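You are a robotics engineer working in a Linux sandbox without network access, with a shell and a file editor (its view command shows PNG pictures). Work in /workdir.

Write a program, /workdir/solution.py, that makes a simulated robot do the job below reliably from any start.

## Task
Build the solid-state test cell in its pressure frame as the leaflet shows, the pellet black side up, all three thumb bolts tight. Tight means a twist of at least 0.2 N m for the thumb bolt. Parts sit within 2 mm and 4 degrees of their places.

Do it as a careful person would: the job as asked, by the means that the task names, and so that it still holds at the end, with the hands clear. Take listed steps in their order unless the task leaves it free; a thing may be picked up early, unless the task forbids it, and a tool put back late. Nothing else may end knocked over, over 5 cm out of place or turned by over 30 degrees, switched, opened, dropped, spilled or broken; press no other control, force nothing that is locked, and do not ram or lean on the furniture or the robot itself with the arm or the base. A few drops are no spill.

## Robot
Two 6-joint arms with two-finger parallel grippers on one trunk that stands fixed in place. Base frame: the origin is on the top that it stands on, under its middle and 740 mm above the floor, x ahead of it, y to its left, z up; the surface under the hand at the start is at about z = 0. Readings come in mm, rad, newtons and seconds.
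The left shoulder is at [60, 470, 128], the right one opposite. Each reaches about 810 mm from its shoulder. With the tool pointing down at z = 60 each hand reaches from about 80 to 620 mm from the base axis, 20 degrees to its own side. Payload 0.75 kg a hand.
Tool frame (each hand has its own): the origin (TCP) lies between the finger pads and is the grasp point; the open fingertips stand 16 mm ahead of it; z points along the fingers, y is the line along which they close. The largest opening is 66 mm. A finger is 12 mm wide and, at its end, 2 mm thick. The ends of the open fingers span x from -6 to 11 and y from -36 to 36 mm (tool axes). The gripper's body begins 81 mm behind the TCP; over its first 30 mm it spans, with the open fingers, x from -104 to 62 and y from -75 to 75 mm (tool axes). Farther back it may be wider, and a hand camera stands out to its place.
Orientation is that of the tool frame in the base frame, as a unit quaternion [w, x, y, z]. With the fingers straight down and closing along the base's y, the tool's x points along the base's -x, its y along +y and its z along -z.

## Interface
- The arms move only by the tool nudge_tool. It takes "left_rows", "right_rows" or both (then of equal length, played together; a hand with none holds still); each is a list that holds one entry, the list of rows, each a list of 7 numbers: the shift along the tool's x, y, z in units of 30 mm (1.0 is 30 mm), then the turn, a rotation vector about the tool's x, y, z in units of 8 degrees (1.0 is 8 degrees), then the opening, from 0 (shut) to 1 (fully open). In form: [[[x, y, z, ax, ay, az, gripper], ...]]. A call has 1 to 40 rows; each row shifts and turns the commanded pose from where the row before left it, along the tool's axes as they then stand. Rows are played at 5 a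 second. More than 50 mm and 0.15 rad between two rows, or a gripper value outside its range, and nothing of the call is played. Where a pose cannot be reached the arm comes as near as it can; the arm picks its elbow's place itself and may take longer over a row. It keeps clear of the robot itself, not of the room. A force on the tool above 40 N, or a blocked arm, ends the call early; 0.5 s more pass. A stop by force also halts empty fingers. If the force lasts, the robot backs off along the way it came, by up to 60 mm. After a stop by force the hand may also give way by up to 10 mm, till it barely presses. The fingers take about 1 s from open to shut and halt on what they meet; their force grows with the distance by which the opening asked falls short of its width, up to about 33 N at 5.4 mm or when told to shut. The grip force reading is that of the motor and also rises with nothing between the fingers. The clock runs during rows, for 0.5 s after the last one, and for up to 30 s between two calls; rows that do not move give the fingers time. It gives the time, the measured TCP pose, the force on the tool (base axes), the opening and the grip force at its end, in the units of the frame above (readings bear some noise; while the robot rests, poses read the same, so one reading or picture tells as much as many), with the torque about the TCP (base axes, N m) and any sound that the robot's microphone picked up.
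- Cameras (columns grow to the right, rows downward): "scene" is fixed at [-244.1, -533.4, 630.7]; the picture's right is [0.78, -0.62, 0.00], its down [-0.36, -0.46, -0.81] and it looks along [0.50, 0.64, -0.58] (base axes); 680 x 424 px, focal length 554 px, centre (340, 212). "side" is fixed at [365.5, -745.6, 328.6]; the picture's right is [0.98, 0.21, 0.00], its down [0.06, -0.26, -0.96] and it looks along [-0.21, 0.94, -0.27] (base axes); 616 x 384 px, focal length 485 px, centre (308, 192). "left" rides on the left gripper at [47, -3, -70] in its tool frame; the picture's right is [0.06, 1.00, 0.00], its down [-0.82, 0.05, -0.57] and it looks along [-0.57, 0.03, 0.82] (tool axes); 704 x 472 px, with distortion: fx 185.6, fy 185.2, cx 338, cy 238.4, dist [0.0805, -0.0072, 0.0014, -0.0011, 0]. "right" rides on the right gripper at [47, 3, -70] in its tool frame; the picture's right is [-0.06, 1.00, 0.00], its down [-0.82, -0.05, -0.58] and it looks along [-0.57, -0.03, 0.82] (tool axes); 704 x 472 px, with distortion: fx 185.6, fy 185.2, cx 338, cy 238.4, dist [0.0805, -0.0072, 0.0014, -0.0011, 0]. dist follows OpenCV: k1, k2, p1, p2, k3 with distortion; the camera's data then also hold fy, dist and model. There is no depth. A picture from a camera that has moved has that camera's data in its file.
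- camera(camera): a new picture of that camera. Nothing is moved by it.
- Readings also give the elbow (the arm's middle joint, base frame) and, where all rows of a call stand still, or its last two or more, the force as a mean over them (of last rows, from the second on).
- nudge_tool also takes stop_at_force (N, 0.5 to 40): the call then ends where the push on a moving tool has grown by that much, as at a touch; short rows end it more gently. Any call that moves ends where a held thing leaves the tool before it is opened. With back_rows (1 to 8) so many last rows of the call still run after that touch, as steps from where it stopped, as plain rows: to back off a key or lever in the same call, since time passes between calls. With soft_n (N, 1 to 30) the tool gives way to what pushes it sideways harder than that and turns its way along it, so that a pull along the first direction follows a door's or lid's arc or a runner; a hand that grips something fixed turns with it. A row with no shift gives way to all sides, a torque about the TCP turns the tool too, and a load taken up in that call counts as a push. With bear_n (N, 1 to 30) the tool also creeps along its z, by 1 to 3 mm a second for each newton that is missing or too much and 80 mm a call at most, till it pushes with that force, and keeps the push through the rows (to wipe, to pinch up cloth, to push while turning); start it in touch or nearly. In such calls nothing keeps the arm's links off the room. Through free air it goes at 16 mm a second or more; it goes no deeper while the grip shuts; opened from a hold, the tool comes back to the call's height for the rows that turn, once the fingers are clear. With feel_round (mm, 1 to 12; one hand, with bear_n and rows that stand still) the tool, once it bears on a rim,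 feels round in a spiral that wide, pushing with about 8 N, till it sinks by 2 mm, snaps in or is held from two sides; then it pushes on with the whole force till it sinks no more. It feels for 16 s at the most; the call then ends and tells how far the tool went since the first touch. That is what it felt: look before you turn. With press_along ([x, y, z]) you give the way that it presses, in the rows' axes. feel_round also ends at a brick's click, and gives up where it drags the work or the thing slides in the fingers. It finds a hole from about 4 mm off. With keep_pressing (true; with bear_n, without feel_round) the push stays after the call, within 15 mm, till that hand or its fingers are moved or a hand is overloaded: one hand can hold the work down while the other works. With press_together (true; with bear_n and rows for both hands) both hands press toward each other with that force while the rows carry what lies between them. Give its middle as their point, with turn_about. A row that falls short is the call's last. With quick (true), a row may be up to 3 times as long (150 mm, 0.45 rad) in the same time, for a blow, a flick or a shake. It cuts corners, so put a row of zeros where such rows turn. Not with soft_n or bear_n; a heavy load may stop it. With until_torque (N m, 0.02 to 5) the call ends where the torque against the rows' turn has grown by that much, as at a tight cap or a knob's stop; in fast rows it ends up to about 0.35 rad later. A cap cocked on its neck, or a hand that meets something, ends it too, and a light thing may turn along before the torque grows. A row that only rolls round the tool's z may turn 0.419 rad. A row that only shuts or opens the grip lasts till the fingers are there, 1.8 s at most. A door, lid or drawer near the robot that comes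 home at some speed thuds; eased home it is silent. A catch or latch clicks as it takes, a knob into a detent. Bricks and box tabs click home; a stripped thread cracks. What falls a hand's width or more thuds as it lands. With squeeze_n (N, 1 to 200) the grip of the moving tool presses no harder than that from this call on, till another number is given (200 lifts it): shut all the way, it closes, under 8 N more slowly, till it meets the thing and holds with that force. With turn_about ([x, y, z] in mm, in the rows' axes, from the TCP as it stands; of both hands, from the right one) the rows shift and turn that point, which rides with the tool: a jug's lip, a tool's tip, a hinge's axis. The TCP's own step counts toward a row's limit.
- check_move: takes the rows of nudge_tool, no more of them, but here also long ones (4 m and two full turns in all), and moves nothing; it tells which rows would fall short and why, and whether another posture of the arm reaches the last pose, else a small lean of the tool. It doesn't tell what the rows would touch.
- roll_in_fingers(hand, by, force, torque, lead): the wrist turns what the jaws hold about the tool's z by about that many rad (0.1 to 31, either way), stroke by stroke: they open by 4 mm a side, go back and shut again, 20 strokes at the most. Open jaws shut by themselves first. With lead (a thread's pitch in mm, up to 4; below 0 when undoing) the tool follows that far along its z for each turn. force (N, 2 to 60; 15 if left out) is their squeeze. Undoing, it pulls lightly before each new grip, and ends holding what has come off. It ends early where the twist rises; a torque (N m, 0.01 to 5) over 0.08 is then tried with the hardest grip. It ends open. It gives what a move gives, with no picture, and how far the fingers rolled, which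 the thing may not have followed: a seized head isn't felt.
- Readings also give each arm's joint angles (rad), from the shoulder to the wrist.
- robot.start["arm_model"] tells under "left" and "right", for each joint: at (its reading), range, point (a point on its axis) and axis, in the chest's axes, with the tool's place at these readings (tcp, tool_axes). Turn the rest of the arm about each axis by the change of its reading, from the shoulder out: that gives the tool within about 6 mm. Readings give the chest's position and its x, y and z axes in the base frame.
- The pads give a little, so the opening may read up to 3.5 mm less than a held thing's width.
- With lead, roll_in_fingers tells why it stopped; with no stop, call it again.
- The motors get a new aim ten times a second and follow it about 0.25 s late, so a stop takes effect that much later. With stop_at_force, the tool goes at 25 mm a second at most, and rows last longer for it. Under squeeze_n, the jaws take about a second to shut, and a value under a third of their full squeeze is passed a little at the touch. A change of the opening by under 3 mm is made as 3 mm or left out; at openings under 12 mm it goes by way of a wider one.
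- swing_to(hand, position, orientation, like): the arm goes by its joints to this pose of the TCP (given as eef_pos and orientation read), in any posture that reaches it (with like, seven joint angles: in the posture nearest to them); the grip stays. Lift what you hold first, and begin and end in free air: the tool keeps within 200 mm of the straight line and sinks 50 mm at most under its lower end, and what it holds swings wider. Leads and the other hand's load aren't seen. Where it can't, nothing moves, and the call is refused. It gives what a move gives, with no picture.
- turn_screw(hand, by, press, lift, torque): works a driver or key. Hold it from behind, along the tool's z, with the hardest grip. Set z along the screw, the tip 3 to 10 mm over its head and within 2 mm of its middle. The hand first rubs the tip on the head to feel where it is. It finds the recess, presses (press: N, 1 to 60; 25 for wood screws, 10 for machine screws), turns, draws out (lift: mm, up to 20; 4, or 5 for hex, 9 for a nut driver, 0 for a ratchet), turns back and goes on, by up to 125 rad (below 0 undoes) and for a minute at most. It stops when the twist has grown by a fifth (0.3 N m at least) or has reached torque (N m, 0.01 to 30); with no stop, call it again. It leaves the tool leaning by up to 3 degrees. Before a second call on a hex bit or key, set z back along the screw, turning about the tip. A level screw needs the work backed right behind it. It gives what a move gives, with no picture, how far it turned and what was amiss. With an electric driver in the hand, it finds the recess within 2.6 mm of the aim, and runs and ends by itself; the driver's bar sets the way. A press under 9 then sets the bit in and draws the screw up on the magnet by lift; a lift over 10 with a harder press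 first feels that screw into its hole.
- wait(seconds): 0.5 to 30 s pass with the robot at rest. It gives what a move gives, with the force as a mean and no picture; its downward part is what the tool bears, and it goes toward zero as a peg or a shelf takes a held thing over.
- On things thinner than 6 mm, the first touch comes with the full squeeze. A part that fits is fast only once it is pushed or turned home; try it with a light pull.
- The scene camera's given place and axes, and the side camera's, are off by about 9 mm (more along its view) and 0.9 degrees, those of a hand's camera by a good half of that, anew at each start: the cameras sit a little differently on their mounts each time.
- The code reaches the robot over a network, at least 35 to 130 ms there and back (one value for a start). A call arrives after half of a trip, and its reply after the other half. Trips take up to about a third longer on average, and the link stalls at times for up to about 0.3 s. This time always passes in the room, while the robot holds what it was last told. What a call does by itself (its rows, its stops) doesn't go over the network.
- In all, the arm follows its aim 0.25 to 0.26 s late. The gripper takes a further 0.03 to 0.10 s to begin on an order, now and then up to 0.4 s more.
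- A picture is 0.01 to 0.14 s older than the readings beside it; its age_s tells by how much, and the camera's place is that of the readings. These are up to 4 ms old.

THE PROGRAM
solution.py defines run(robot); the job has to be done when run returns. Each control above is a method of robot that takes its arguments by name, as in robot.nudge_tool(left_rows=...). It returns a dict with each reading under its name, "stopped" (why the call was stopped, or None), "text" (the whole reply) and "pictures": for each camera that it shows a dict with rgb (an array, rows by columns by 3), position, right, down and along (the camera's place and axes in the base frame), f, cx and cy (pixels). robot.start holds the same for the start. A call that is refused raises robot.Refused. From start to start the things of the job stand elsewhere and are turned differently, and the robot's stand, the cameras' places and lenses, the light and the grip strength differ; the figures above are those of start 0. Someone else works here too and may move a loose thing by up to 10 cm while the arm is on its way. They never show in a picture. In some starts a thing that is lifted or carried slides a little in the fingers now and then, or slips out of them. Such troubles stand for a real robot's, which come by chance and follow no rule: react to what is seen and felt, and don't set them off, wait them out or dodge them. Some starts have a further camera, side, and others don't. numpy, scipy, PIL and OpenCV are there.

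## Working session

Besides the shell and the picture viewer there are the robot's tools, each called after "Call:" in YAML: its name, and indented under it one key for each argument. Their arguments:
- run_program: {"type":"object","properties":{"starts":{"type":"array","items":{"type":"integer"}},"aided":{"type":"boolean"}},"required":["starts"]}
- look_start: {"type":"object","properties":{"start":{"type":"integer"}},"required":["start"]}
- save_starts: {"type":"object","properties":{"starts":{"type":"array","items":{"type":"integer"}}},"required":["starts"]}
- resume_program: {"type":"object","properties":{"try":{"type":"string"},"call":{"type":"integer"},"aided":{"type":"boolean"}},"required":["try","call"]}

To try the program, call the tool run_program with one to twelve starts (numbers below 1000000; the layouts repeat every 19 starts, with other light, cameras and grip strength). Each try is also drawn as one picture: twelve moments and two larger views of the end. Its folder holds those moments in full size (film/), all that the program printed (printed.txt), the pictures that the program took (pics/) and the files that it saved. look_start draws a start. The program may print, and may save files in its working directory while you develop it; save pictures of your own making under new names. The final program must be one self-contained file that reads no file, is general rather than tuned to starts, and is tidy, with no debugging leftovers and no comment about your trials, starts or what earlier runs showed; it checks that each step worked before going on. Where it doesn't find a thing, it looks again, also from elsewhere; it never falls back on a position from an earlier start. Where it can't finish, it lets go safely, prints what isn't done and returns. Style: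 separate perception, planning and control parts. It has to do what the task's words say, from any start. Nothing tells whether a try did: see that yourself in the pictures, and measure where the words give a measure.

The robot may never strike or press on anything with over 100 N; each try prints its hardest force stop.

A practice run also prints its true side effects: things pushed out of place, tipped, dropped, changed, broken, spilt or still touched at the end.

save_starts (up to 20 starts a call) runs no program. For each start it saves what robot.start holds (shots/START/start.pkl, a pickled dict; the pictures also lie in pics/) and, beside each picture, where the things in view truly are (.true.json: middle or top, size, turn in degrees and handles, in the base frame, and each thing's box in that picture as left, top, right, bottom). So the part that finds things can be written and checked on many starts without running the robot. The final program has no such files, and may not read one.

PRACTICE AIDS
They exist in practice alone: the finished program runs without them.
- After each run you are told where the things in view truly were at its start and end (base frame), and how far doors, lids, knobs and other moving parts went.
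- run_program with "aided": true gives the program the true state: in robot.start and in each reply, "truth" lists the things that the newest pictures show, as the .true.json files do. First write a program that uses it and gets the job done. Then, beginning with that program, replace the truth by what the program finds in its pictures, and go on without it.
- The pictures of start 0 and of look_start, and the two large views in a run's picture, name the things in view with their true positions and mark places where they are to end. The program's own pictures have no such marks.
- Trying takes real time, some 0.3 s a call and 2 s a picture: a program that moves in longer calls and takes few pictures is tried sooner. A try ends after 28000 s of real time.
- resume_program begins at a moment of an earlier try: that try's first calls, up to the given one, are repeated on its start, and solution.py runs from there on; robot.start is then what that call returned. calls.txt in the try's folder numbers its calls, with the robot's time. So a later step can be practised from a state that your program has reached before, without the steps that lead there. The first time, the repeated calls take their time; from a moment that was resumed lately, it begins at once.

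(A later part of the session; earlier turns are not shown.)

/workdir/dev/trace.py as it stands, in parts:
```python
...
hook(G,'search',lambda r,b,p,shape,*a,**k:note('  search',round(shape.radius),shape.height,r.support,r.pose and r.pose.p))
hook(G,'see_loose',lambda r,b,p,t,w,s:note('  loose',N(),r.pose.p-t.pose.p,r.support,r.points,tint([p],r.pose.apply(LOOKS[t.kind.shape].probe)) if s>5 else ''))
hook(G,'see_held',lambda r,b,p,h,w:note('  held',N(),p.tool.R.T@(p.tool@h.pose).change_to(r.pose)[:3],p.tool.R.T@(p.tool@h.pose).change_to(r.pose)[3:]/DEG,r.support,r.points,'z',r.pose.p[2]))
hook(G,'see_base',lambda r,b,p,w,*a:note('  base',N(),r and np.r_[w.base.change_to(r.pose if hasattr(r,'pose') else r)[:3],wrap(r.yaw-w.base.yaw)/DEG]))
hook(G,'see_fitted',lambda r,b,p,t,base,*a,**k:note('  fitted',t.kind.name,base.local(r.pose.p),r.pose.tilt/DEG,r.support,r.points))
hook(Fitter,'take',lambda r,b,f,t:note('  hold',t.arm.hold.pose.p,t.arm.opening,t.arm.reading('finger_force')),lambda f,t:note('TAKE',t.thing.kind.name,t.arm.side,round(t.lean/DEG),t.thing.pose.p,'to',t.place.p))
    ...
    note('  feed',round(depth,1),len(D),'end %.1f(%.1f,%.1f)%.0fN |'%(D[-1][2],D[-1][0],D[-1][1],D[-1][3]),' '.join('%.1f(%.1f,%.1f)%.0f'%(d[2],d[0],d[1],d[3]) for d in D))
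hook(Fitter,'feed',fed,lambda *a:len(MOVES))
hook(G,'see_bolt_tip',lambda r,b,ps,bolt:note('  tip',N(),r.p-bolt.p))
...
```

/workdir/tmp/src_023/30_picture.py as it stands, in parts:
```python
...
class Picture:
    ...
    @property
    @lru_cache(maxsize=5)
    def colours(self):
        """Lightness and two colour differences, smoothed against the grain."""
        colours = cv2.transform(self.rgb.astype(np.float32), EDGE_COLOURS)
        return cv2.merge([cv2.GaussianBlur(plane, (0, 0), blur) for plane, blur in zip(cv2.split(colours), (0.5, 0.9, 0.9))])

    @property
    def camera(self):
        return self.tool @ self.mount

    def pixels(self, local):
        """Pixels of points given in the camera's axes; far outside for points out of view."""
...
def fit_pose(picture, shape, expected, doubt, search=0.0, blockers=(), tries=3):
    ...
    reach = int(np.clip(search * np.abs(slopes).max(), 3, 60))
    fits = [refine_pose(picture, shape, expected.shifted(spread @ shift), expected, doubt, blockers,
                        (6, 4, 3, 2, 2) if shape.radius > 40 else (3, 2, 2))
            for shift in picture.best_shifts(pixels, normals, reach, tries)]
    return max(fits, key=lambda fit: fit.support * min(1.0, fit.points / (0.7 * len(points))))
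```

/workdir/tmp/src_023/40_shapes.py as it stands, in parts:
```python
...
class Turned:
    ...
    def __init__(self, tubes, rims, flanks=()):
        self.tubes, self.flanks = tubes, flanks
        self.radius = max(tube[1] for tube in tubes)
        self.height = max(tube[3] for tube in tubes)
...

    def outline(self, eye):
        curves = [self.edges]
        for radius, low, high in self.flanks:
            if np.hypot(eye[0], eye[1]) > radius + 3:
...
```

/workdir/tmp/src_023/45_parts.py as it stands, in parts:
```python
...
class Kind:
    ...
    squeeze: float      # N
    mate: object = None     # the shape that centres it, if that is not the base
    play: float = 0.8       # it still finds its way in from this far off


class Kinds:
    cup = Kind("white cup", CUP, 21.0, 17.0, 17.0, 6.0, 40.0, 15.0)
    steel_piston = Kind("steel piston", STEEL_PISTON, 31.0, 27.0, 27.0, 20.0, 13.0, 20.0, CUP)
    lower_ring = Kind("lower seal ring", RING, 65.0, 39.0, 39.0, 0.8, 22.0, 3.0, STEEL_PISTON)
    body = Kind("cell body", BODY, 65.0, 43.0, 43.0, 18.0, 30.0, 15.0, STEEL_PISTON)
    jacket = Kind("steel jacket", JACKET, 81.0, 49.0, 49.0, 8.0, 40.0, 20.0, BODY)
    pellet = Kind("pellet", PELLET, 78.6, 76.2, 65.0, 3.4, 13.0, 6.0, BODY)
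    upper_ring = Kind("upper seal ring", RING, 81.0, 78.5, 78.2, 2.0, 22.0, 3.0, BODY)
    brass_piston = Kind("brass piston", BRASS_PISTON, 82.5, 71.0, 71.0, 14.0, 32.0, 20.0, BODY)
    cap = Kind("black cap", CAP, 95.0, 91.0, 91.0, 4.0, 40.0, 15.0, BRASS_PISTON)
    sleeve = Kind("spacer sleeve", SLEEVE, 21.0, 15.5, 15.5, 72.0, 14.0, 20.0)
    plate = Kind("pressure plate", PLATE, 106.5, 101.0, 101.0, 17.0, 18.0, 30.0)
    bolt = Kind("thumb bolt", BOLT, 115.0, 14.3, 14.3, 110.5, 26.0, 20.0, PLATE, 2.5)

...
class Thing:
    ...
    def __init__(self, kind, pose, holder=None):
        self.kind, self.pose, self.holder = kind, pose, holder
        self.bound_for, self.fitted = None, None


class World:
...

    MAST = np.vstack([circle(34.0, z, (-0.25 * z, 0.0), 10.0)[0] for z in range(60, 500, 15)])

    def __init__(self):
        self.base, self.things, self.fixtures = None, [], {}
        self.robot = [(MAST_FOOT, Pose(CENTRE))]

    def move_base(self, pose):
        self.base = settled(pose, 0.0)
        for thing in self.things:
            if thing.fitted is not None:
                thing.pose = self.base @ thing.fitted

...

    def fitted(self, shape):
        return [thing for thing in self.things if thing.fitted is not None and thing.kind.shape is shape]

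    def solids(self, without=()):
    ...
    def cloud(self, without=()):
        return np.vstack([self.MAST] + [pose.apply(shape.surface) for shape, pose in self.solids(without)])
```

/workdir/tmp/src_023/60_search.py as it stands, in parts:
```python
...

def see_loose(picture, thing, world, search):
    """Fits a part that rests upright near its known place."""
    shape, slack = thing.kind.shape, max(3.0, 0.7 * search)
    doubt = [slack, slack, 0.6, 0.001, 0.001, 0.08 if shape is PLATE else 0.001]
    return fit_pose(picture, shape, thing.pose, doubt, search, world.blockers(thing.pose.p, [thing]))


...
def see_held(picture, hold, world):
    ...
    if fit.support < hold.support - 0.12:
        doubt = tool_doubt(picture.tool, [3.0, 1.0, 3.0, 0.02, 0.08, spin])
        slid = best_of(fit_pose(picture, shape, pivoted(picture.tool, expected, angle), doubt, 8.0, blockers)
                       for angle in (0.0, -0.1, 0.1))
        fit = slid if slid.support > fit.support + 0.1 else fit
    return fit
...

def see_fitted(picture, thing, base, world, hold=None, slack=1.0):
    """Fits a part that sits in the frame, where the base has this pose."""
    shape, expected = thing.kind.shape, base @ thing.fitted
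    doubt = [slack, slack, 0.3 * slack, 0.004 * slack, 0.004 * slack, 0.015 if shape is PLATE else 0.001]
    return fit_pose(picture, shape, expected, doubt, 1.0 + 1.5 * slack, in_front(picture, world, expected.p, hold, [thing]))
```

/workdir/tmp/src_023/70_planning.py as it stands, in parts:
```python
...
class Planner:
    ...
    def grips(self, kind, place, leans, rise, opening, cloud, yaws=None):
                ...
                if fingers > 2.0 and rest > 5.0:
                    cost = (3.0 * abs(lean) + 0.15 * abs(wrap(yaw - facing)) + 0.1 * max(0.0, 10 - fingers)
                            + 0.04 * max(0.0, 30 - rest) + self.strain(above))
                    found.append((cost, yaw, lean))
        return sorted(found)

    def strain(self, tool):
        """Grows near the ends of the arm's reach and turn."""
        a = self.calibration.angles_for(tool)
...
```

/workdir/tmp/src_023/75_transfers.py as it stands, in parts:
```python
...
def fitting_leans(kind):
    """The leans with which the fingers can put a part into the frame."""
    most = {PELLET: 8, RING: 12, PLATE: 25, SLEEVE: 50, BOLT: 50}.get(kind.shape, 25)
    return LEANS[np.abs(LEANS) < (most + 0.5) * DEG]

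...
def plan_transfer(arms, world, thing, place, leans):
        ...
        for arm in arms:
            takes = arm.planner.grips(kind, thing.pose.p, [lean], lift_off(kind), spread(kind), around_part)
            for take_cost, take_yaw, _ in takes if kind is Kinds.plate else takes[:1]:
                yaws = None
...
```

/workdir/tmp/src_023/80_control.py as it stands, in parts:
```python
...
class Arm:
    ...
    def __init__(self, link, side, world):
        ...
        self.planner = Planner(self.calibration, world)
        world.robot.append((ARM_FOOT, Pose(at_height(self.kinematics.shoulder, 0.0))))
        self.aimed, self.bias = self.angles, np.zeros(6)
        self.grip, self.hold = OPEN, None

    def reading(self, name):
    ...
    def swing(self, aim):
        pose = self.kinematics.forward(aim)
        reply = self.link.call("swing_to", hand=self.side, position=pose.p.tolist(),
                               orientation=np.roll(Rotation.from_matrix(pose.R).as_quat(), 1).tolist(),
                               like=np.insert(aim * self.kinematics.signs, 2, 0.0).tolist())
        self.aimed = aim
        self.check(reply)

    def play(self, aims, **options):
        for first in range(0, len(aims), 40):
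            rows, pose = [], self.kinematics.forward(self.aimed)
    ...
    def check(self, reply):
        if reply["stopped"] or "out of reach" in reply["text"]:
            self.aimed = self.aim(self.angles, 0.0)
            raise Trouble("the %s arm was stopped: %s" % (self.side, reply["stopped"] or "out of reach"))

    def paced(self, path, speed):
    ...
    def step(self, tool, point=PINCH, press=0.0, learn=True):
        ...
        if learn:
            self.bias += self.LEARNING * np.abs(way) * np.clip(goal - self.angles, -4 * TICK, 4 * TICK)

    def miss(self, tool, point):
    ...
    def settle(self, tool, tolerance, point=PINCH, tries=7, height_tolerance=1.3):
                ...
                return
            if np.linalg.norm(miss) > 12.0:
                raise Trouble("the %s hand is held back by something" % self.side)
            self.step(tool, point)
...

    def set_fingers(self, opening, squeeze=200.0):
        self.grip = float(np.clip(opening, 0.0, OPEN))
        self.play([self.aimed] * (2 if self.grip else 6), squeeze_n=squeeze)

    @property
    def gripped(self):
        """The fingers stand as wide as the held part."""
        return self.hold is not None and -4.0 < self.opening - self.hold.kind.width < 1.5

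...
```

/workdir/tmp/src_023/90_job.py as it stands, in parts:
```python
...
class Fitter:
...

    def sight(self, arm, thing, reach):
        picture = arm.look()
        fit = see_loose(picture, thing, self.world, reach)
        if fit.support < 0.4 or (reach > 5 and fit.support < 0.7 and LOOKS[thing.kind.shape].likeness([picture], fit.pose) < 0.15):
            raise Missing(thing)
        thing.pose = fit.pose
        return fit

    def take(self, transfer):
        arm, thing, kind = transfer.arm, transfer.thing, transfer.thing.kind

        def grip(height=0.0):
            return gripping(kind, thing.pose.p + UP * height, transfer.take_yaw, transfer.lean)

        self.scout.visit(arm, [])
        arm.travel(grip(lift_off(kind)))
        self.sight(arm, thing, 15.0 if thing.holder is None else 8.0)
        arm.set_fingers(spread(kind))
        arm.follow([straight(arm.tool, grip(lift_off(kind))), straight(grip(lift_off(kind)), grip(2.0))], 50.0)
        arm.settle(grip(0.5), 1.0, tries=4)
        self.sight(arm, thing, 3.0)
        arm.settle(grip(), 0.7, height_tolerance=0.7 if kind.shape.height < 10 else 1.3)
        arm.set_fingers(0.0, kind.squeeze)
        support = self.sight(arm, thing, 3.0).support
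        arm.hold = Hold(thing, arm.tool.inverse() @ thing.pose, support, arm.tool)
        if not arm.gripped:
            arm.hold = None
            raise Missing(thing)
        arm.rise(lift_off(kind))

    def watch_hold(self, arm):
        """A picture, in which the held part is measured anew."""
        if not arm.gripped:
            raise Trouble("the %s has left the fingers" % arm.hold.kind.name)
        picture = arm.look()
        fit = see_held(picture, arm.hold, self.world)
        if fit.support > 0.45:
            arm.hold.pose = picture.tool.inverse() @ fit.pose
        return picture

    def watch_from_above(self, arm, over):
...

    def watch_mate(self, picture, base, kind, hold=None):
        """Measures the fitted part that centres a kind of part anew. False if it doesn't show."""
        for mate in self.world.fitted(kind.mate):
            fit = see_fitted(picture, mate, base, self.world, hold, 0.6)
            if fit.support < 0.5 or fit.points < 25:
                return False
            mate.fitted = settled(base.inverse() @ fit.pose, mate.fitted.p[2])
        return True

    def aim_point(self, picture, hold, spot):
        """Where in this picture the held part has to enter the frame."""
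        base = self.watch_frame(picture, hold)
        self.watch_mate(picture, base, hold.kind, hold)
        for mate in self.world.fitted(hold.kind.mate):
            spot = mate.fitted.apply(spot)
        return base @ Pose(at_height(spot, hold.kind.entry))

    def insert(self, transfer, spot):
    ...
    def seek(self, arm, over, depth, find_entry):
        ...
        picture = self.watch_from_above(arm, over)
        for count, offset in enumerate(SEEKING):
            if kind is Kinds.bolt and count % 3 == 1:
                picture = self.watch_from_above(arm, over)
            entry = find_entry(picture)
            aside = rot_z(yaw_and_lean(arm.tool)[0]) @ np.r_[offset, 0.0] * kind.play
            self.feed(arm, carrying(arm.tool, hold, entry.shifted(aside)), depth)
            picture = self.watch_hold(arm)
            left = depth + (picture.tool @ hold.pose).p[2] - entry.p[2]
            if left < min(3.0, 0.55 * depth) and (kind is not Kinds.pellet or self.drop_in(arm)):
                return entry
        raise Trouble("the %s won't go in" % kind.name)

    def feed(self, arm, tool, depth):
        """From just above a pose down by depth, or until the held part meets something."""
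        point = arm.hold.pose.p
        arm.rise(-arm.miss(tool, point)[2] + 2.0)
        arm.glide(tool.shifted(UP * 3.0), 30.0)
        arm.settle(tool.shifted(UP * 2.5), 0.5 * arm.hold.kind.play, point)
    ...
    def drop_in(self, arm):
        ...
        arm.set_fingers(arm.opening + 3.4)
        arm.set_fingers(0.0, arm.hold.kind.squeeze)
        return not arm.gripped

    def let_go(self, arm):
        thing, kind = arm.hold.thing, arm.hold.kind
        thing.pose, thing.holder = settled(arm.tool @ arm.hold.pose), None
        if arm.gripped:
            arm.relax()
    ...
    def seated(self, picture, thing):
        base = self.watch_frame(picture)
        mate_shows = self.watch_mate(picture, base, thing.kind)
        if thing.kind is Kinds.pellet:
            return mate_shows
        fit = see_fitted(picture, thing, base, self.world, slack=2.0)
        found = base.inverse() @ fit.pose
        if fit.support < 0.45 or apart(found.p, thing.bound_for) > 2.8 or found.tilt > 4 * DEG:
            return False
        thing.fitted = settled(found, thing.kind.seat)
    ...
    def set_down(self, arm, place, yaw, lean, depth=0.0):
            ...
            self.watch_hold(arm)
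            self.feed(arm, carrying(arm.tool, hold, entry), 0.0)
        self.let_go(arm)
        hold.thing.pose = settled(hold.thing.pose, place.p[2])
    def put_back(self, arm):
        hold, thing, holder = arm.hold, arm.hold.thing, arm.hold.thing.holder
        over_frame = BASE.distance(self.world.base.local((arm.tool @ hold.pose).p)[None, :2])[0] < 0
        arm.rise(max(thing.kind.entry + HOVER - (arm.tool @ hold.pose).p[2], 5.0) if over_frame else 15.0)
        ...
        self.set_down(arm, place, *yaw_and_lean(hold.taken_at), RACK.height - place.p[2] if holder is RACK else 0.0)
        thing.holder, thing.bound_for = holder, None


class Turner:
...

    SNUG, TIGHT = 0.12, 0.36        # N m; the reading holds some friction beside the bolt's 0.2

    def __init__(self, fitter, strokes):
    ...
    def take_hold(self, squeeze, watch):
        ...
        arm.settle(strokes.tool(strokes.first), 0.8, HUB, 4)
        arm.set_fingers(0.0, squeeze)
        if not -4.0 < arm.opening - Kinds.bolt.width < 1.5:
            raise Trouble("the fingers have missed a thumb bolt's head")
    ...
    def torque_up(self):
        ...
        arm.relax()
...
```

```bash
cd /workdir; cat > /tmp/p1.py <<'EOF'
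exec(open('/workdir/dev/ed.py').read())
edit('30_picture.py',
("""    fits = [refine_pose(picture, shape, expected.shifted(spread @ shift), expected, doubt, blockers,
                        (6, 4, 3, 2, 2) if shape.radius > 40 else (3, 2, 2))
            for shift in picture.best_shifts(pixels, normals, reach, tries)]
""","""    shifts = list(picture.best_shifts(pixels, normals, reach, tries)) + [np.zeros(2)] * (tries > 2)
    fits = [refine_pose(picture, shape, expected.shifted(spread @ shift), expected, doubt, blockers,
                        (6, 4, 3, 2, 2) if shape.radius > 40 else (3, 2, 2)) for shift in shifts]
"""))
edit('40_shapes.py',
("""        self.tubes, self.flanks = tubes, flanks
""","""        self.tubes, self.rims, self.flanks = tubes, rims, list(flanks)
"""),
("""    def outline(self, eye):
        curves = [self.edges]
""","""    def under(self, other, z):
        \"\"\"This part together with another one on the same axis, whose underside is z higher.\"\"\"
        return Turned(self.tubes + [(inner, outer, low + z, high + z) for inner, outer, low, high in other.tubes],
                      self.rims + [(radius, level + z) for radius, level in other.rims],
                      self.flanks + [(radius, low + z, high + z) for radius, low, high in other.flanks])

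    def outline(self, eye):
        curves = [self.edges]
"""))
edit('45_parts.py',
("""    mate: object = None     # the shape that centres it, if that is not the base
    play: float = 0.8       # it still finds its way in from this far off
""","""    mates: tuple = ()   # the shapes of the parts that centre it, if that is not the base
    play: float = 0.8   # it still finds its way in from this far off
    shut: float = 0.0   # the fingers close no farther on it

    @property
    def thin(self):
        return self.shape.height < 10.0
"""),
("""13.0, 20.0, CUP)""","""13.0, 20.0, (CUP,))"""),
("""65.0, 39.0, 39.0, 0.8, 22.0, 3.0, STEEL_PISTON)""","""65.0, 39.0, 39.0, 0.3, 22.0, 3.0, (STEEL_PISTON,), shut=20.6)"""),
("""30.0, 15.0, STEEL_PISTON)""","""30.0, 15.0, (STEEL_PISTON,))"""),
("""40.0, 20.0, BODY)
    pellet""","""40.0, 20.0, (BODY,))
    pellet"""),
("""78.6, 76.2, 65.0, 3.4, 13.0, 6.0, BODY)""","""78.6, 76.2, 65.0, 2.4, 13.0, 6.0, (BODY, JACKET))"""),
("""81.0, 78.5, 78.2, 2.0, 22.0, 3.0, BODY)""","""81.0, 79.6, 78.2, 1.4, 22.0, 3.0, (BODY, JACKET), shut=20.6)"""),
("""32.0, 20.0, BODY)""","""32.0, 20.0, (BODY, JACKET))"""),
("""15.0, BRASS_PISTON)""","""15.0, (BRASS_PISTON,))"""),
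("""20.0, PLATE, 2.5)""","""20.0, (PLATE,), 2.5)"""),
("""        self.bound_for, self.fitted = None, None
""","""        self.bound_for, self.fitted = None, None
        self.failed_grips = []
"""),
("""    MAST = np.vstack([circle(34.0, z, (-0.25 * z, 0.0), 10.0)[0] for z in range(60, 500, 15)])

    def __init__(self):
        self.base, self.things, self.fixtures = None, [], {}
        self.robot = [(MAST_FOOT, Pose(CENTRE))]
""","""    def __init__(self):
        self.base, self.things, self.fixtures = None, [], {}
        self.robot = [(MAST_FOOT, Pose(CENTRE))]
        self.keep_out = [circle(38.0, z, (-0.25 * z, 0.0), 10.0)[0] for z in range(55, 500, 15)] + [circle(51.0, 40.0)[0]]

    def add_arm(self, shoulder):
        self.robot.append((ARM_FOOT, Pose(at_height(shoulder, 0.0))))
        self.keep_out += [circle(98.0, z, shoulder, 10.0)[0] for z in range(40, 121, 16)]
"""),
("""    def fitted(self, shape):
        return [thing for thing in self.things if thing.fitted is not None and thing.kind.shape is shape]
""","""    def fitted(self, *shapes):
        return [thing for shape in shapes for thing in self.things if thing.fitted is not None and thing.kind.shape is shape]
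"""),
("""np.vstack([self.MAST] + [""","""np.vstack(self.keep_out + ["""))
edit('60_search.py',
("""def see_loose(picture, thing, world, search):
    \"\"\"Fits a part that rests upright near its known place.\"\"\"
    shape, slack = thing.kind.shape, max(3.0, 0.7 * search)
    doubt = [slack, slack, 0.6, 0.001, 0.001, 0.08 if shape is PLATE else 0.001]
    return fit_pose(picture, shape, thing.pose, doubt, search, world.blockers(thing.pose.p, [thing]))
""","""def see_loose(picture, thing, place, world, search, height_doubt):
    \"\"\"Fits a part that rests near a place.\"\"\"
    shape, slack = thing.kind.shape, max(3.0, 0.7 * search)
    doubt = [slack, slack, height_doubt, 0.001, 0.001, 0.08 if shape is PLATE else 0.001]
    return fit_pose(picture, shape, place, doubt, search, world.blockers(place.p, [thing]))
"""),
("""        doubt = tool_doubt(picture.tool, [3.0, 1.0, 3.0, 0.02, 0.08, spin])
        slid = best_of(fit_pose(picture, shape, pivoted(picture.tool, expected, angle), doubt, 8.0, blockers)
                       for angle in (0.0, -0.1, 0.1))
""","""        slide = 0.4 if hold.kind.thin else 3.0
        doubt = tool_doubt(picture.tool, [slide, 1.0, slide, 0.02, 0.08, spin])
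        slid = best_of(fit_pose(picture, shape, pivoted(picture.tool, expected, angle), doubt, 2.7 * slide, blockers)
                       for angle in (0.0, -0.1, 0.1))
"""),
("""def see_fitted(picture, thing, base, world, hold=None, slack=1.0):
    \"\"\"Fits a part that sits in the frame, where the base has this pose.\"\"\"
    shape, expected = thing.kind.shape, base @ thing.fitted
    doubt = [slack, slack, 0.3 * slack, 0.004 * slack, 0.004 * slack, 0.015 if shape is PLATE else 0.001]
    return fit_pose(picture, shape, expected, doubt, 1.0 + 1.5 * slack, in_front(picture, world, expected.p, hold, [thing]))
""","""@lru_cache
def joint_shape(first, second=None):
    return first.shape if second is None else first.shape.under(second.shape, second.seat - first.seat)


def see_fitted(picture, things, expected, world, hold, slack):
    \"\"\"Fits a part that sits in the frame, or two that sit in one another.\"\"\"
    shape = joint_shape(*(thing.kind for thing in things))
    doubt = [slack, slack, 0.3 * slack, 0.003 * slack, 0.003 * slack, 0.015 if shape is PLATE else 0.001]
    return fit_pose(picture, shape, expected, doubt, 1.0 + slack, in_front(picture, world, expected.p, hold, things))
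"""))
edit('70_planning.py',
("""                    cost = (3.0 * abs(lean) + 0.15 * abs(wrap(yaw - facing)) + 0.1 * max(0.0, 10 - fingers)
                            + 0.04 * max(0.0, 30 - rest) + self.strain(above))
""","""                    cost = (3.0 * abs(lean) + 0.15 * abs(wrap(yaw - facing)) + 0.1 * max(0.0, 10 - fingers)
                            + 0.04 * max(0.0, 30 - rest) + self.strain(above) + 1.5 * self.blind(tool, near))
"""),
("""    def strain(self, tool):
""","""    def blind(self, tool, cloud):
        \"\"\"Something stands between the camera and the fingertips.\"\"\"
        sight, local = self.calibration.mount.p - PINCH, tool.local(cloud) - PINCH
        share = np.clip(local @ sight / (sight @ sight), 0.2, 1.0)
        return np.linalg.norm(local - share[:, None] * sight, axis=1).min() < 8.0

    def strain(self, tool):
"""))
edit('75_transfers.py',
("""    most = {PELLET: 8, RING: 12, PLATE: 25, SLEEVE: 50, BOLT: 50}.get(kind.shape, 25)
""","""    most = {PELLET: 12, RING: 16, PLATE: 25, SLEEVE: 50, BOLT: 50}.get(kind.shape, 25)
"""),
("""            takes = arm.planner.grips(kind, thing.pose.p, [lean], lift_off(kind), spread(kind), around_part)
""","""            takes = sorted((cost + thing.distrust(arm, yaw, lean), yaw, lean) for cost, yaw, _ in
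                           arm.planner.grips(kind, thing.pose.p, [lean], lift_off(kind), spread(kind), around_part))
"""))
edit('45_parts.py',
("""        self.failed_grips = []
""","""        self.grips_tried = []

    def distrust(self, arm, yaw, lean):
        \"\"\"Grows with each grip like this one that has not brought the part away.\"\"\"
        return 0.25 * sum(other is arm and abs(wrap(yaw - its_yaw)) < 0.4 and abs(lean - its_lean) < 0.1
                          for other, its_yaw, its_lean in self.grips_tried)
"""))
edit('80_control.py',
("""        world.robot.append((ARM_FOOT, Pose(at_height(self.kinematics.shoulder, 0.0))))
""","""        world.add_arm(self.kinematics.shoulder)
"""),
("""        self.grip, self.hold = OPEN, None
""","""        self.grip, self.hold, self.slipped = OPEN, None, False
"""),
("""        pose = self.kinematics.forward(aim)
        reply = self.link.call("swing_to", hand=self.side, position=pose.p.tolist(),
                               orientation=np.roll(Rotation.from_matrix(pose.R).as_quat(), 1).tolist(),
                               like=np.insert(aim * self.kinematics.signs, 2, 0.0).tolist())
        self.aimed = aim
""","""        pose = self.kinematics.forward(aim)
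        try:
            reply = self.link.call("swing_to", hand=self.side, position=pose.p.tolist(),
                                   orientation=np.roll(Rotation.from_matrix(pose.R).as_quat(), 1).tolist(),
                                   like=np.insert(aim * self.kinematics.signs, 2, 0.0).tolist())
        except Trouble:
            return self.play(np.linspace(self.aimed, aim, int(np.abs(aim - self.aimed).max() / 0.05) + 2)[1:])
        self.aimed = aim
"""),
("""            self.aimed = self.aim(self.angles, 0.0)
            raise""","""            self.aimed = self.aim(self.angles, 0.0)
            self.slipped |= "left the tool" in (reply["stopped"] or "")
            raise"""),
("""            self.bias += self.LEARNING * np.abs(way) * np.clip(goal - self.angles, -4 * TICK, 4 * TICK)
""","""            change = self.LEARNING * np.abs(way) * np.clip(goal - self.angles, -4 * TICK, 4 * TICK)
            self.bias = np.clip(self.bias + change, -6 * TICK, 6 * TICK)
"""),
("""            if np.linalg.norm(miss) > 12.0:
""","""            if np.linalg.norm(miss) > 12.0 or self.reading("force")[2] > 12.0:
"""),
("""        self.grip = float(np.clip(opening, 0.0, OPEN))
        self.play([self.aimed] * (2 if self.grip else 6), squeeze_n=squeeze)
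""","""        self.grip = float(np.clip(opening, 0.0, OPEN))
        self.play([self.aimed] * 2, squeeze_n=200.0)

    def shut_fingers(self, squeeze, opening=0.0):
        self.grip, self.slipped = opening, False
        self.play([self.aimed] * 6, squeeze_n=squeeze)
"""),
("""    def set_fingers(self, opening, squeeze=200.0):""","""    def set_fingers(self, opening):"""),
("""        return self.hold is not None and -4.0 < self.opening""","""        return self.hold is not None and not self.slipped and -4.0 < self.opening"""))
edit('90_job.py',
("""    def sight(self, arm, thing, reach):
        picture = arm.look()
        fit = see_loose(picture, thing, self.world, reach)
        if fit.support < 0.4 or (reach > 5 and fit.support < 0.7 and LOOKS[thing.kind.shape].likeness([picture], fit.pose) < 0.15):
            raise Missing(thing)
        thing.pose = fit.pose
        return fit

    def take(self, transfer):
        arm, thing, kind = transfer.arm, transfer.thing, transfer.thing.kind

        def grip(height=0.0):
            return gripping(kind, thing.pose.p + UP * height, transfer.take_yaw, transfer.lean)

        self.scout.visit(arm, [])
        arm.travel(grip(lift_off(kind)))
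        self.sight(arm, thing, 15.0 if thing.holder is None else 8.0)
        arm.set_fingers(spread(kind))
        arm.follow([straight(arm.tool, grip(lift_off(kind))), straight(grip(lift_off(kind)), grip(2.0))], 50.0)
        arm.settle(grip(0.5), 1.0, tries=4)
        self.sight(arm, thing, 3.0)
        arm.settle(grip(), 0.7, height_tolerance=0.7 if kind.shape.height < 10 else 1.3)
        arm.set_fingers(0.0, kind.squeeze)
        support = self.sight(arm, thing, 3.0).support
        arm.hold = Hold(thing, arm.tool.inverse() @ thing.pose, support, arm.tool)
        if not arm.gripped:
            arm.hold = None
            raise Missing(thing)
        arm.rise(lift_off(kind))

    def watch_hold(self, arm):
        \"\"\"A picture, in which the held part is measured anew.\"\"\"
        if not arm.gripped:
            raise Trouble("the %s has left the fingers" % arm.hold.kind.name)
        picture = arm.look()
        fit = see_held(picture, arm.hold, self.world)
        if fit.support > 0.45:
            arm.hold.pose = picture.tool.inverse() @ fit.pose
        return picture
""","""    def sight(self, arm, thing, place, reach, height_doubt):
        \"\"\"Measures a part that is expected at a place. The height found holds the arm's own error there.\"\"\"
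        picture = arm.look()
        fit = see_loose(picture, thing, place, self.world, reach, height_doubt)
        if fit.points < 10 and reach < 5:
            return Fit(place)
        if fit.support < 0.4 or (reach > 5 and fit.support < 0.7 and LOOKS[thing.kind.shape].likeness([picture], fit.pose) < 0.15):
            raise Missing(thing)
        thing.pose = Pose(at_height(fit.pose.p, thing.pose.p[2]), fit.pose.R)
        return fit

    def take(self, transfer):
        arm, thing, kind = transfer.arm, transfer.thing, transfer.thing.kind
        place, doubt = thing.pose, 0.3 if kind.thin else 0.7 + 1.5 * transfer.lean ** 2

        def grip(height=0.0):
            return gripping(kind, place.p + UP * height, transfer.take_yaw, transfer.lean)

        thing.grips_tried.append((arm, transfer.take_yaw, transfer.lean))
        self.scout.visit(arm, [])
        arm.travel(grip(lift_off(kind)))
        place = self.sight(arm, thing, place, 15.0 if thing.holder is None else 8.0, doubt).pose
        arm.set_fingers(spread(kind))
        arm.follow([straight(arm.tool, grip(lift_off(kind))), straight(grip(lift_off(kind)), grip(5.0 if kind.thin else 2.0))], 50.0)
        if kind.thin:
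            floor = floor_under(place.p, self.world.solids([thing]))
            error = arm.feel_floor(grip(floor - place.p[2] - kind.tips))
            place = Pose(at_height(place.p, max(thing.pose.p[2], floor + 0.4 - kind.tips) + error))
            arm.glide(grip(0.5))
        arm.settle(grip(0.5), 1.0, tries=4)
        place = self.sight(arm, thing, place, 3.0, doubt).pose
        arm.settle(grip(), 0.7, tries=10 if kind.thin else 7, height_tolerance=0.5 if kind.thin else 1.3)
        arm.shut_fingers(kind.squeeze, kind.shut)
        fit = self.sight(arm, thing, place, 3.0, min(doubt, 0.7))
        arm.hold = Hold(thing, arm.tool.inverse() @ fit.pose, fit.support, arm.tool)
        if not arm.gripped:
            arm.hold = None
            raise Missing(thing)
        arm.rise(lift_off(kind))

    def watch_hold(self, arm):
        \"\"\"A picture, in which the held part is measured anew.\"\"\"
        picture = arm.look()
        fit = see_held(picture, arm.hold, self.world)
        arm.slipped |= arm.hold.kind.shut > 0 and fit.points > 30 and fit.support < 0.25
        if not arm.gripped:
            raise Trouble("the %s has left the fingers" % arm.hold.kind.name)
        if fit.support > 0.45:
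            arm.hold.pose = picture.tool.inverse() @ fit.pose
        return picture
"""),
("""    def watch_mate(self, picture, base, kind, hold=None):
        \"\"\"Measures the fitted part that centres a kind of part anew. False if it doesn't show.\"\"\"
        for mate in self.world.fitted(kind.mate):
            fit = see_fitted(picture, mate, base, self.world, hold, 0.6)
            if fit.support < 0.5 or fit.points < 25:
                return False
            mate.fitted = settled(base.inverse() @ fit.pose, mate.fitted.p[2])
        return True

    def aim_point(self, picture, hold, spot):
        \"\"\"Where in this picture the held part has to enter the frame.\"\"\"
        base = self.watch_frame(picture, hold)
        self.watch_mate(picture, base, hold.kind, hold)
        for mate in self.world.fitted(hold.kind.mate):
            spot = mate.fitted.apply(spot)
        return base @ Pose(at_height(spot, hold.kind.entry))
""","""    def watch_mates(self, picture, base, kind, hold=None):
        \"\"\"Measures the fitted parts that centre a kind of part anew. False if they don't show.\"\"\"
        mates = self.world.fitted(*kind.mates)
        if not mates:
            return True
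        expected = Pose(mates[0].fitted.p * [0.6, 0.6, 1.0], mates[0].fitted.R)
        fit = see_fitted(picture, mates, base @ expected, self.world, hold, 0.7)
        if fit.support < 0.5 or fit.points < 25:
            return False
        for mate in mates:
            mate.fitted = settled(base.inverse() @ fit.pose, mate.kind.seat)
        return True

    def centred(self, kind, spot):
        \"\"\"A spot in the frame, moved along with the parts that centre this kind of part.\"\"\"
        mates = self.world.fitted(*kind.mates)
        return mates[0].fitted.apply(spot) if mates else spot

    def aim_point(self, picture, hold, spot):
        \"\"\"Where in this picture the held part has to enter the frame.\"\"\"
        base = self.watch_frame(picture, hold)
        self.watch_mates(picture, base, hold.kind, hold)
        return base @ Pose(at_height(self.centred(hold.kind, spot), hold.kind.entry))
"""),
("""        for count, offset in enumerate(SEEKING):
            if kind is Kinds.bolt and count % 3 == 1:
                picture = self.watch_from_above(arm, over)
            entry = find_entry(picture)
            aside = rot_z(yaw_and_lean(arm.tool)[0]) @ np.r_[offset, 0.0] * kind.play
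            self.feed(arm, carrying(arm.tool, hold, entry.shifted(aside)), depth)
            picture = self.watch_hold(arm)
            left = depth + (picture.tool @ hold.pose).p[2] - entry.p[2]
            if left < min(3.0, 0.55 * depth) and (kind is not Kinds.pellet or self.drop_in(arm)):
                return entry
""","""        entry = find_entry(picture)
        for count, offset in enumerate(SEEKING):
            if kind is Kinds.bolt and count % 3 == 1:
                entry = find_entry(self.watch_from_above(arm, over))
            aside = rot_z(yaw_and_lean(arm.tool)[0]) @ np.r_[offset, 0.0] * kind.play
            self.feed(arm, carrying(arm.tool, hold, entry.shifted(aside)), depth)
            picture = self.watch_hold(arm)
            entry, part = find_entry(picture), picture.tool @ hold.pose
            is_in = depth + part.p[2] - entry.p[2] < min(3.0, 0.55 * depth)
            if kind is Kinds.upper_ring:        # the fingertips may meet the rim before it has sunk
                is_in = apart(part.p, entry.p) < (1.2 if is_in else 0.6)
            if is_in and (kind is not Kinds.pellet or self.drop_in(arm)):
                return entry
"""),
("""        arm.set_fingers(0.0, arm.hold.kind.squeeze)
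""","""        arm.shut_fingers(arm.hold.kind.squeeze)
"""),
("""        thing.pose, thing.holder = settled(arm.tool @ arm.hold.pose), None
""","""        thing.pose, thing.holder, thing.grips_tried = settled(arm.tool @ arm.hold.pose), None, []
"""),
("""        mate_shows = self.watch_mate(picture, base, thing.kind)
        if thing.kind is Kinds.pellet:
            return mate_shows
        fit = see_fitted(picture, thing, base, self.world, slack=2.0)
        found = base.inverse() @ fit.pose
        if fit.support < 0.45 or apart(found.p, thing.bound_for) > 2.8 or found.tilt > 4 * DEG:
""","""        mates_show = self.watch_mates(picture, base, thing.kind)
        if thing.kind is Kinds.pellet:
            return mates_show
        fit = see_fitted(picture, [thing], base @ thing.fitted, self.world, None, 2.0)
        found = base.inverse() @ fit.pose
        if fit.support < 0.45 or apart(found.p, self.centred(thing.kind, thing.bound_for)) > 2.2 or found.tilt > 4 * DEG:
"""),
("""            self.feed(arm, carrying(arm.tool, hold, entry), 0.0)
""","""            arm.feel_floor(carrying(arm.tool, hold, entry), hold.pose.p)
"""),
("""        hold, thing, holder = arm.hold, arm.hold.thing, arm.hold.thing.holder
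""","""        hold, thing, holder, tried = arm.hold, arm.hold.thing, arm.hold.thing.holder, arm.hold.thing.grips_tried
"""),
("""        thing.holder, thing.bound_for = holder, None
""","""        thing.holder, thing.bound_for, thing.grips_tried = holder, None, tried
"""),
("""    SNUG, TIGHT = 0.12, 0.36        # N m; the reading holds some friction beside the bolt's 0.2
""","""    SNUG, TIGHT, PLENTY = 0.12, 0.31, 0.38      # N m; the reading holds some friction beside the bolt's 0.2
"""),
("""        arm.set_fingers(0.0, squeeze)
""","""        arm.shut_fingers(squeeze)
"""),
("""        arm, strokes, yaw, twist = self.arm, self.strokes, self.strokes.first, 0.0
        self.take_hold(25.0, watch=True)
        while twist < self.TIGHT and yaw > strokes.first - 0.9:
            yaw -= 0.02 if twist > 0.15 else 0.04
            arm.step(strokes.tool(yaw), HUB, 4.0, learn=False)
            twist = arm.reading("moment")[2]
""","""        arm, strokes, yaw, twist = self.arm, self.strokes, self.strokes.first, 0.0
        self.take_hold(200.0, watch=True)
        while twist < self.PLENTY and yaw > strokes.first - 0.5:
            yaw -= 0.03
            arm.step(strokes.tool(yaw), HUB, 4.0, learn=False)
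            twist = max(twist, arm.reading("moment")[2])
"""),
("""    TRIES = 7
""","""    TRIES = 9
"""))
edit('80_control.py',
("""    def set_fingers(self, opening):""","""    def feel_floor(self, tool, point=PINCH):
        \"\"\"Down till the hand is borne, as expected at this pose. Returns how much higher it was.\"\"\"
        self.glide(tool.shifted(UP * 5.0))
        return self.lower(tool.shifted(-UP * 6.0), point) - 6.0

    def set_fingers(self, opening):"""))
EOF
python3 /tmp/p1.py; python3 - <<'EOF'
s=open('/workdir/dev/trace.py').read()
for a,b in [("lambda r,b,p,t,w,s:note('  loose',N(),r.pose.p-t.pose.p,","lambda r,b,p,t,pl,w,s,hd:note('  loose',N(),r.pose.p-pl.p,"),
("lambda r,b,p,t,base,*a,**k:note('  fitted',t.kind.name,base.local(r.pose.p)","lambda r,b,p,t,ex,w,*a,**k:note('  fitted',t[0].kind.name,w.base.local(r.pose.p)"),
("hook(Fitter,'feed',fed","hook(Arm,'feel_floor',lambda r,b,arm,*a:note('  floor',r,arm.reading('force')[2]))\nhook(Fitter,'feed',fed")]:
    assert a in s,a; s=s.replace(a,b)
open('/workdir/dev/trace.py','w').write(s)
EOF
sh dev/mk.sh dev/trace.py; python3 dev/lint.py | head; (python3 dev/plancheck.py 0 1 2 3 4 5 6 7 8 > tmp/pc1.txt &  python3 dev/plancheck.py 9 10 11 12 13 14 15 16 17 18 > tmp/pc2.txt; wait); cat tmp/pc1.txt tmp/pc2.txt
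```

```text
unused local middle in fit_pose
unused local spread in fit_pose
unused local mount in misfits
unused local shape in find_fingertips
unused local doubt in find_fingertips
unused local other in spot_base
unused local end in genexpr
unused local side in overview
unused local cloud in plan_strokes
unused local places in paced
0 - cup:l0 pist:l0 ring:l0 Fl40> body:l0 jack:r16 pell:l0 ring:l0 pist:l0 cap:r16 slee:l0 slee:l8 slee:r16 plat:r16 bolt:l4 bolt:l16 bolt:r30 Tl0/180 Tl0/180 Tl0/180 30s
1 - cup:r-4 pist:l-4 ring:r4 body:l-4 Fl35> jack:l-8 pell:l-4 ring:l-4 pist:l-4 cap:r0 slee:r8 slee:r0 slee:r0 Fr40> plat:r0 bolt:r-4 bolt:r0 bolt:r0 Tr0/180 Tr0/180 Tr15/130 11s
2 - cup:l0 pist:l0 ring:l0 Fl30> body:l-8 jack:l0 pell:l0 ring:l0 pist:r0 cap:r0 slee:r12 slee:r0 slee:r0 Fr35> plat:r0 bolt:r16 bolt:r12 bolt:r0 Tr0/180 Tl0/180 Tl0/180 35s
3 - cup:l0 pist:l0 ring:l0 body:l0 jack:l0 pell:l0 ring:l0 pist:l0 cap:r0 slee:r4 slee:r0 slee:r0 plat:r-8 bolt:r12 bolt:r12 bolt:r0 Tl0/180 Tl0/180 Tl0/180 20s
4 - cup:l4 pist:l4 ring:r0 Fl54> body:l8 jack:l20 pell:l8 ring:l4 pist:l8 cap:r0 slee:r0 slee:r0 slee:r0 PRESSURE PLATE:NONE bolt:r0 bolt:r0 bolt:r0 Tr0/180 Tr0/180 Tr0/180 9s
5 - cup:l0 pist:l0 ring:l0 Fr30> body:r-12 jack:r0 pell:l0 ring:l0 pist:l0 cap:r0 slee:r0 slee:r0 slee:r0 plat:r0 bolt:r12 bolt:r0 bolt:r0 Tr0/180 Tl0/180 Tl0/180 19s
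6 - cup:l0 pist:l-8 ring:l0 body:l20 jack:l0 pell:l0 ring:l0 pist:l-4 cap:r0 slee:r0 slee:r0 slee:r0 plat:r-20 bolt:r4 bolt:r4 bolt:r0 Tl0/180 Tl0/180 Tr0/180 13s
7 - cup:l0 pist:l-20 ring:l0 body:l0 jack:r0 pell:l0 ring:l0 pist:l0 cap:r0 slee:r-4 slee:r0 slee:r0 plat:r0 bolt:r20 bolt:r0 bolt:r16 Tl0/180 Tl0/180 Tl0/180 47s
8 - cup:l-4 Fl35> pist:l-4 ring:l-4 body:l-4 jack:l-4 pell:l-4 ring:l-4 pist:l-4 cap:r-16 slee:l16 slee:r12 slee:r25 plat:r-16 bolt:l20 bolt:r25 bolt:r20 Tl20/110 Tl20/110 Tl0/180 26s
9 - WHITE CUP:NONE Fl50> pist:r16 ring:r4 body:l20 jack:r0 Fl0> pell:r8 ring:r12 pist:l20 cap:r0 slee:r0 slee:r16 slee:r0 Fr45> plat:r0 bolt:r0 bolt:r-12 bolt:r0 Tr20/90 Tr0/180 Tr0/180 17s
10 - cup:r-4 pist:l0 ring:l0 Fr30> body:r-12 jack:l0 pell:l0 ring:l0 pist:l0 cap:r20 slee:r4 slee:r0 slee:r0 plat:r0 bolt:r20 bolt:r16 bolt:r0 Tr0/180 Tl0/180 Tr0/180 20s
11 - cup:l-20 pist:l-8 ring:r0 body:l8 Fl67> jack:l-8 pell:l-8 ring:l8 pist:l-12 cap:l25 slee:r0 slee:r-8 slee:r0 Fr63> plat:r0 bolt:r0 bolt:r-8 bolt:r0 Tl0/180 Tr0/180 Tr15/90 11s
12 - Fl58> cup:l-8 pist:r-20 ring:l-8 body:l-20 jack:l8 pell:l-8 ring:l-8 pist:l-8 cap:r-20 slee:l16 slee:l20 slee:r-4 plat:r20 bolt:l16 bolt:r25 bolt:r20 Tl15/110 Tl0/180 Tl30/100 24s
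13 - cup:l0 Fl35> pist:l-4 ring:l0 body:l0 jack:l0 pell:l0 ring:l0 pist:l0 cap:l25 slee:r0 slee:r-4 slee:r0 plat:r0 bolt:r0 bolt:r-4 bolt:r0 Tr0/180 Tl0/180 Tr8/130 8s
14 - cup:l0 pist:l20 ring:l0 body:l0 jack:l16 pell:l0 ring:l0 pist:l0 cap:r0 slee:r4 slee:r0 slee:r0 Fr40> plat:r-4 bolt:r20 bolt:r0 bolt:r8 Tr0/180 Tl0/180 Tl0/180 20s
15 - cup:l-16 Fl58> pist:l0 ring:l0 body:l0 jack:l0 pell:l0 ring:l0 pist:l0 cap:r0 slee:r25 slee:r4 slee:r0 plat:r12 bolt:r25 bolt:r20 bolt:r4 Tl0/180 Tl0/180 Tl0/180 96s
16 - cup:l0 pist:l0 ring:l0 body:l0 jack:l20 pell:l0 ring:l0 pist:l0 cap:r16 slee:l30 slee:l45 slee:r4 plat:l4 bolt:r35 bolt:r40 bolt:r20 Tl0/180 Tl0/180 Tl0/180 16s
17 - cup:l-8 pist:r-8 ring:l-8 body:l-16 jack:l-8 pell:l-8 ring:l-8 pist:r8 cap:r-8 slee:r-20 slee:r0 slee:r12 Fr58> plat:l-8 bolt:r-16 bolt:r0 bolt:r-4 Tl25/90 Tr15/130 Tl0/180 19s
18 - cup:l0 pist:l0 ring:l0 body:l8 jack:l4 pell:l0 ring:l0 pist:r0 cap:r0 slee:r0 slee:r0 slee:r0 plat:r8 bolt:r4 bolt:r8 bolt:r0 Tr0/180 Tr0/180 Tl0/180 7s
```

```bash
cd /workdir; ls; wc -l src/*; python3 -c "import ast;ast.parse(open('solution.py').read());print('ok')"; ls tries 2>/dev/null | tail -5
```

```text
__pycache__
dev
notes.txt
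pics
runs
shots
solution.py
src
start0
tmp
   103 src/10_geometry.py
    79 src/20_kinematics.py
   166 src/30_picture.py
   205 src/40_shapes.py
   118 src/45_parts.py
    83 src/50_calibration.py
   288 src/60_search.py
   237 src/70_planning.py
   137 src/75_transfers.py
   228 src/80_control.py
   163 src/85_scout.py
   407 src/90_job.py
  2214 total
ok
```

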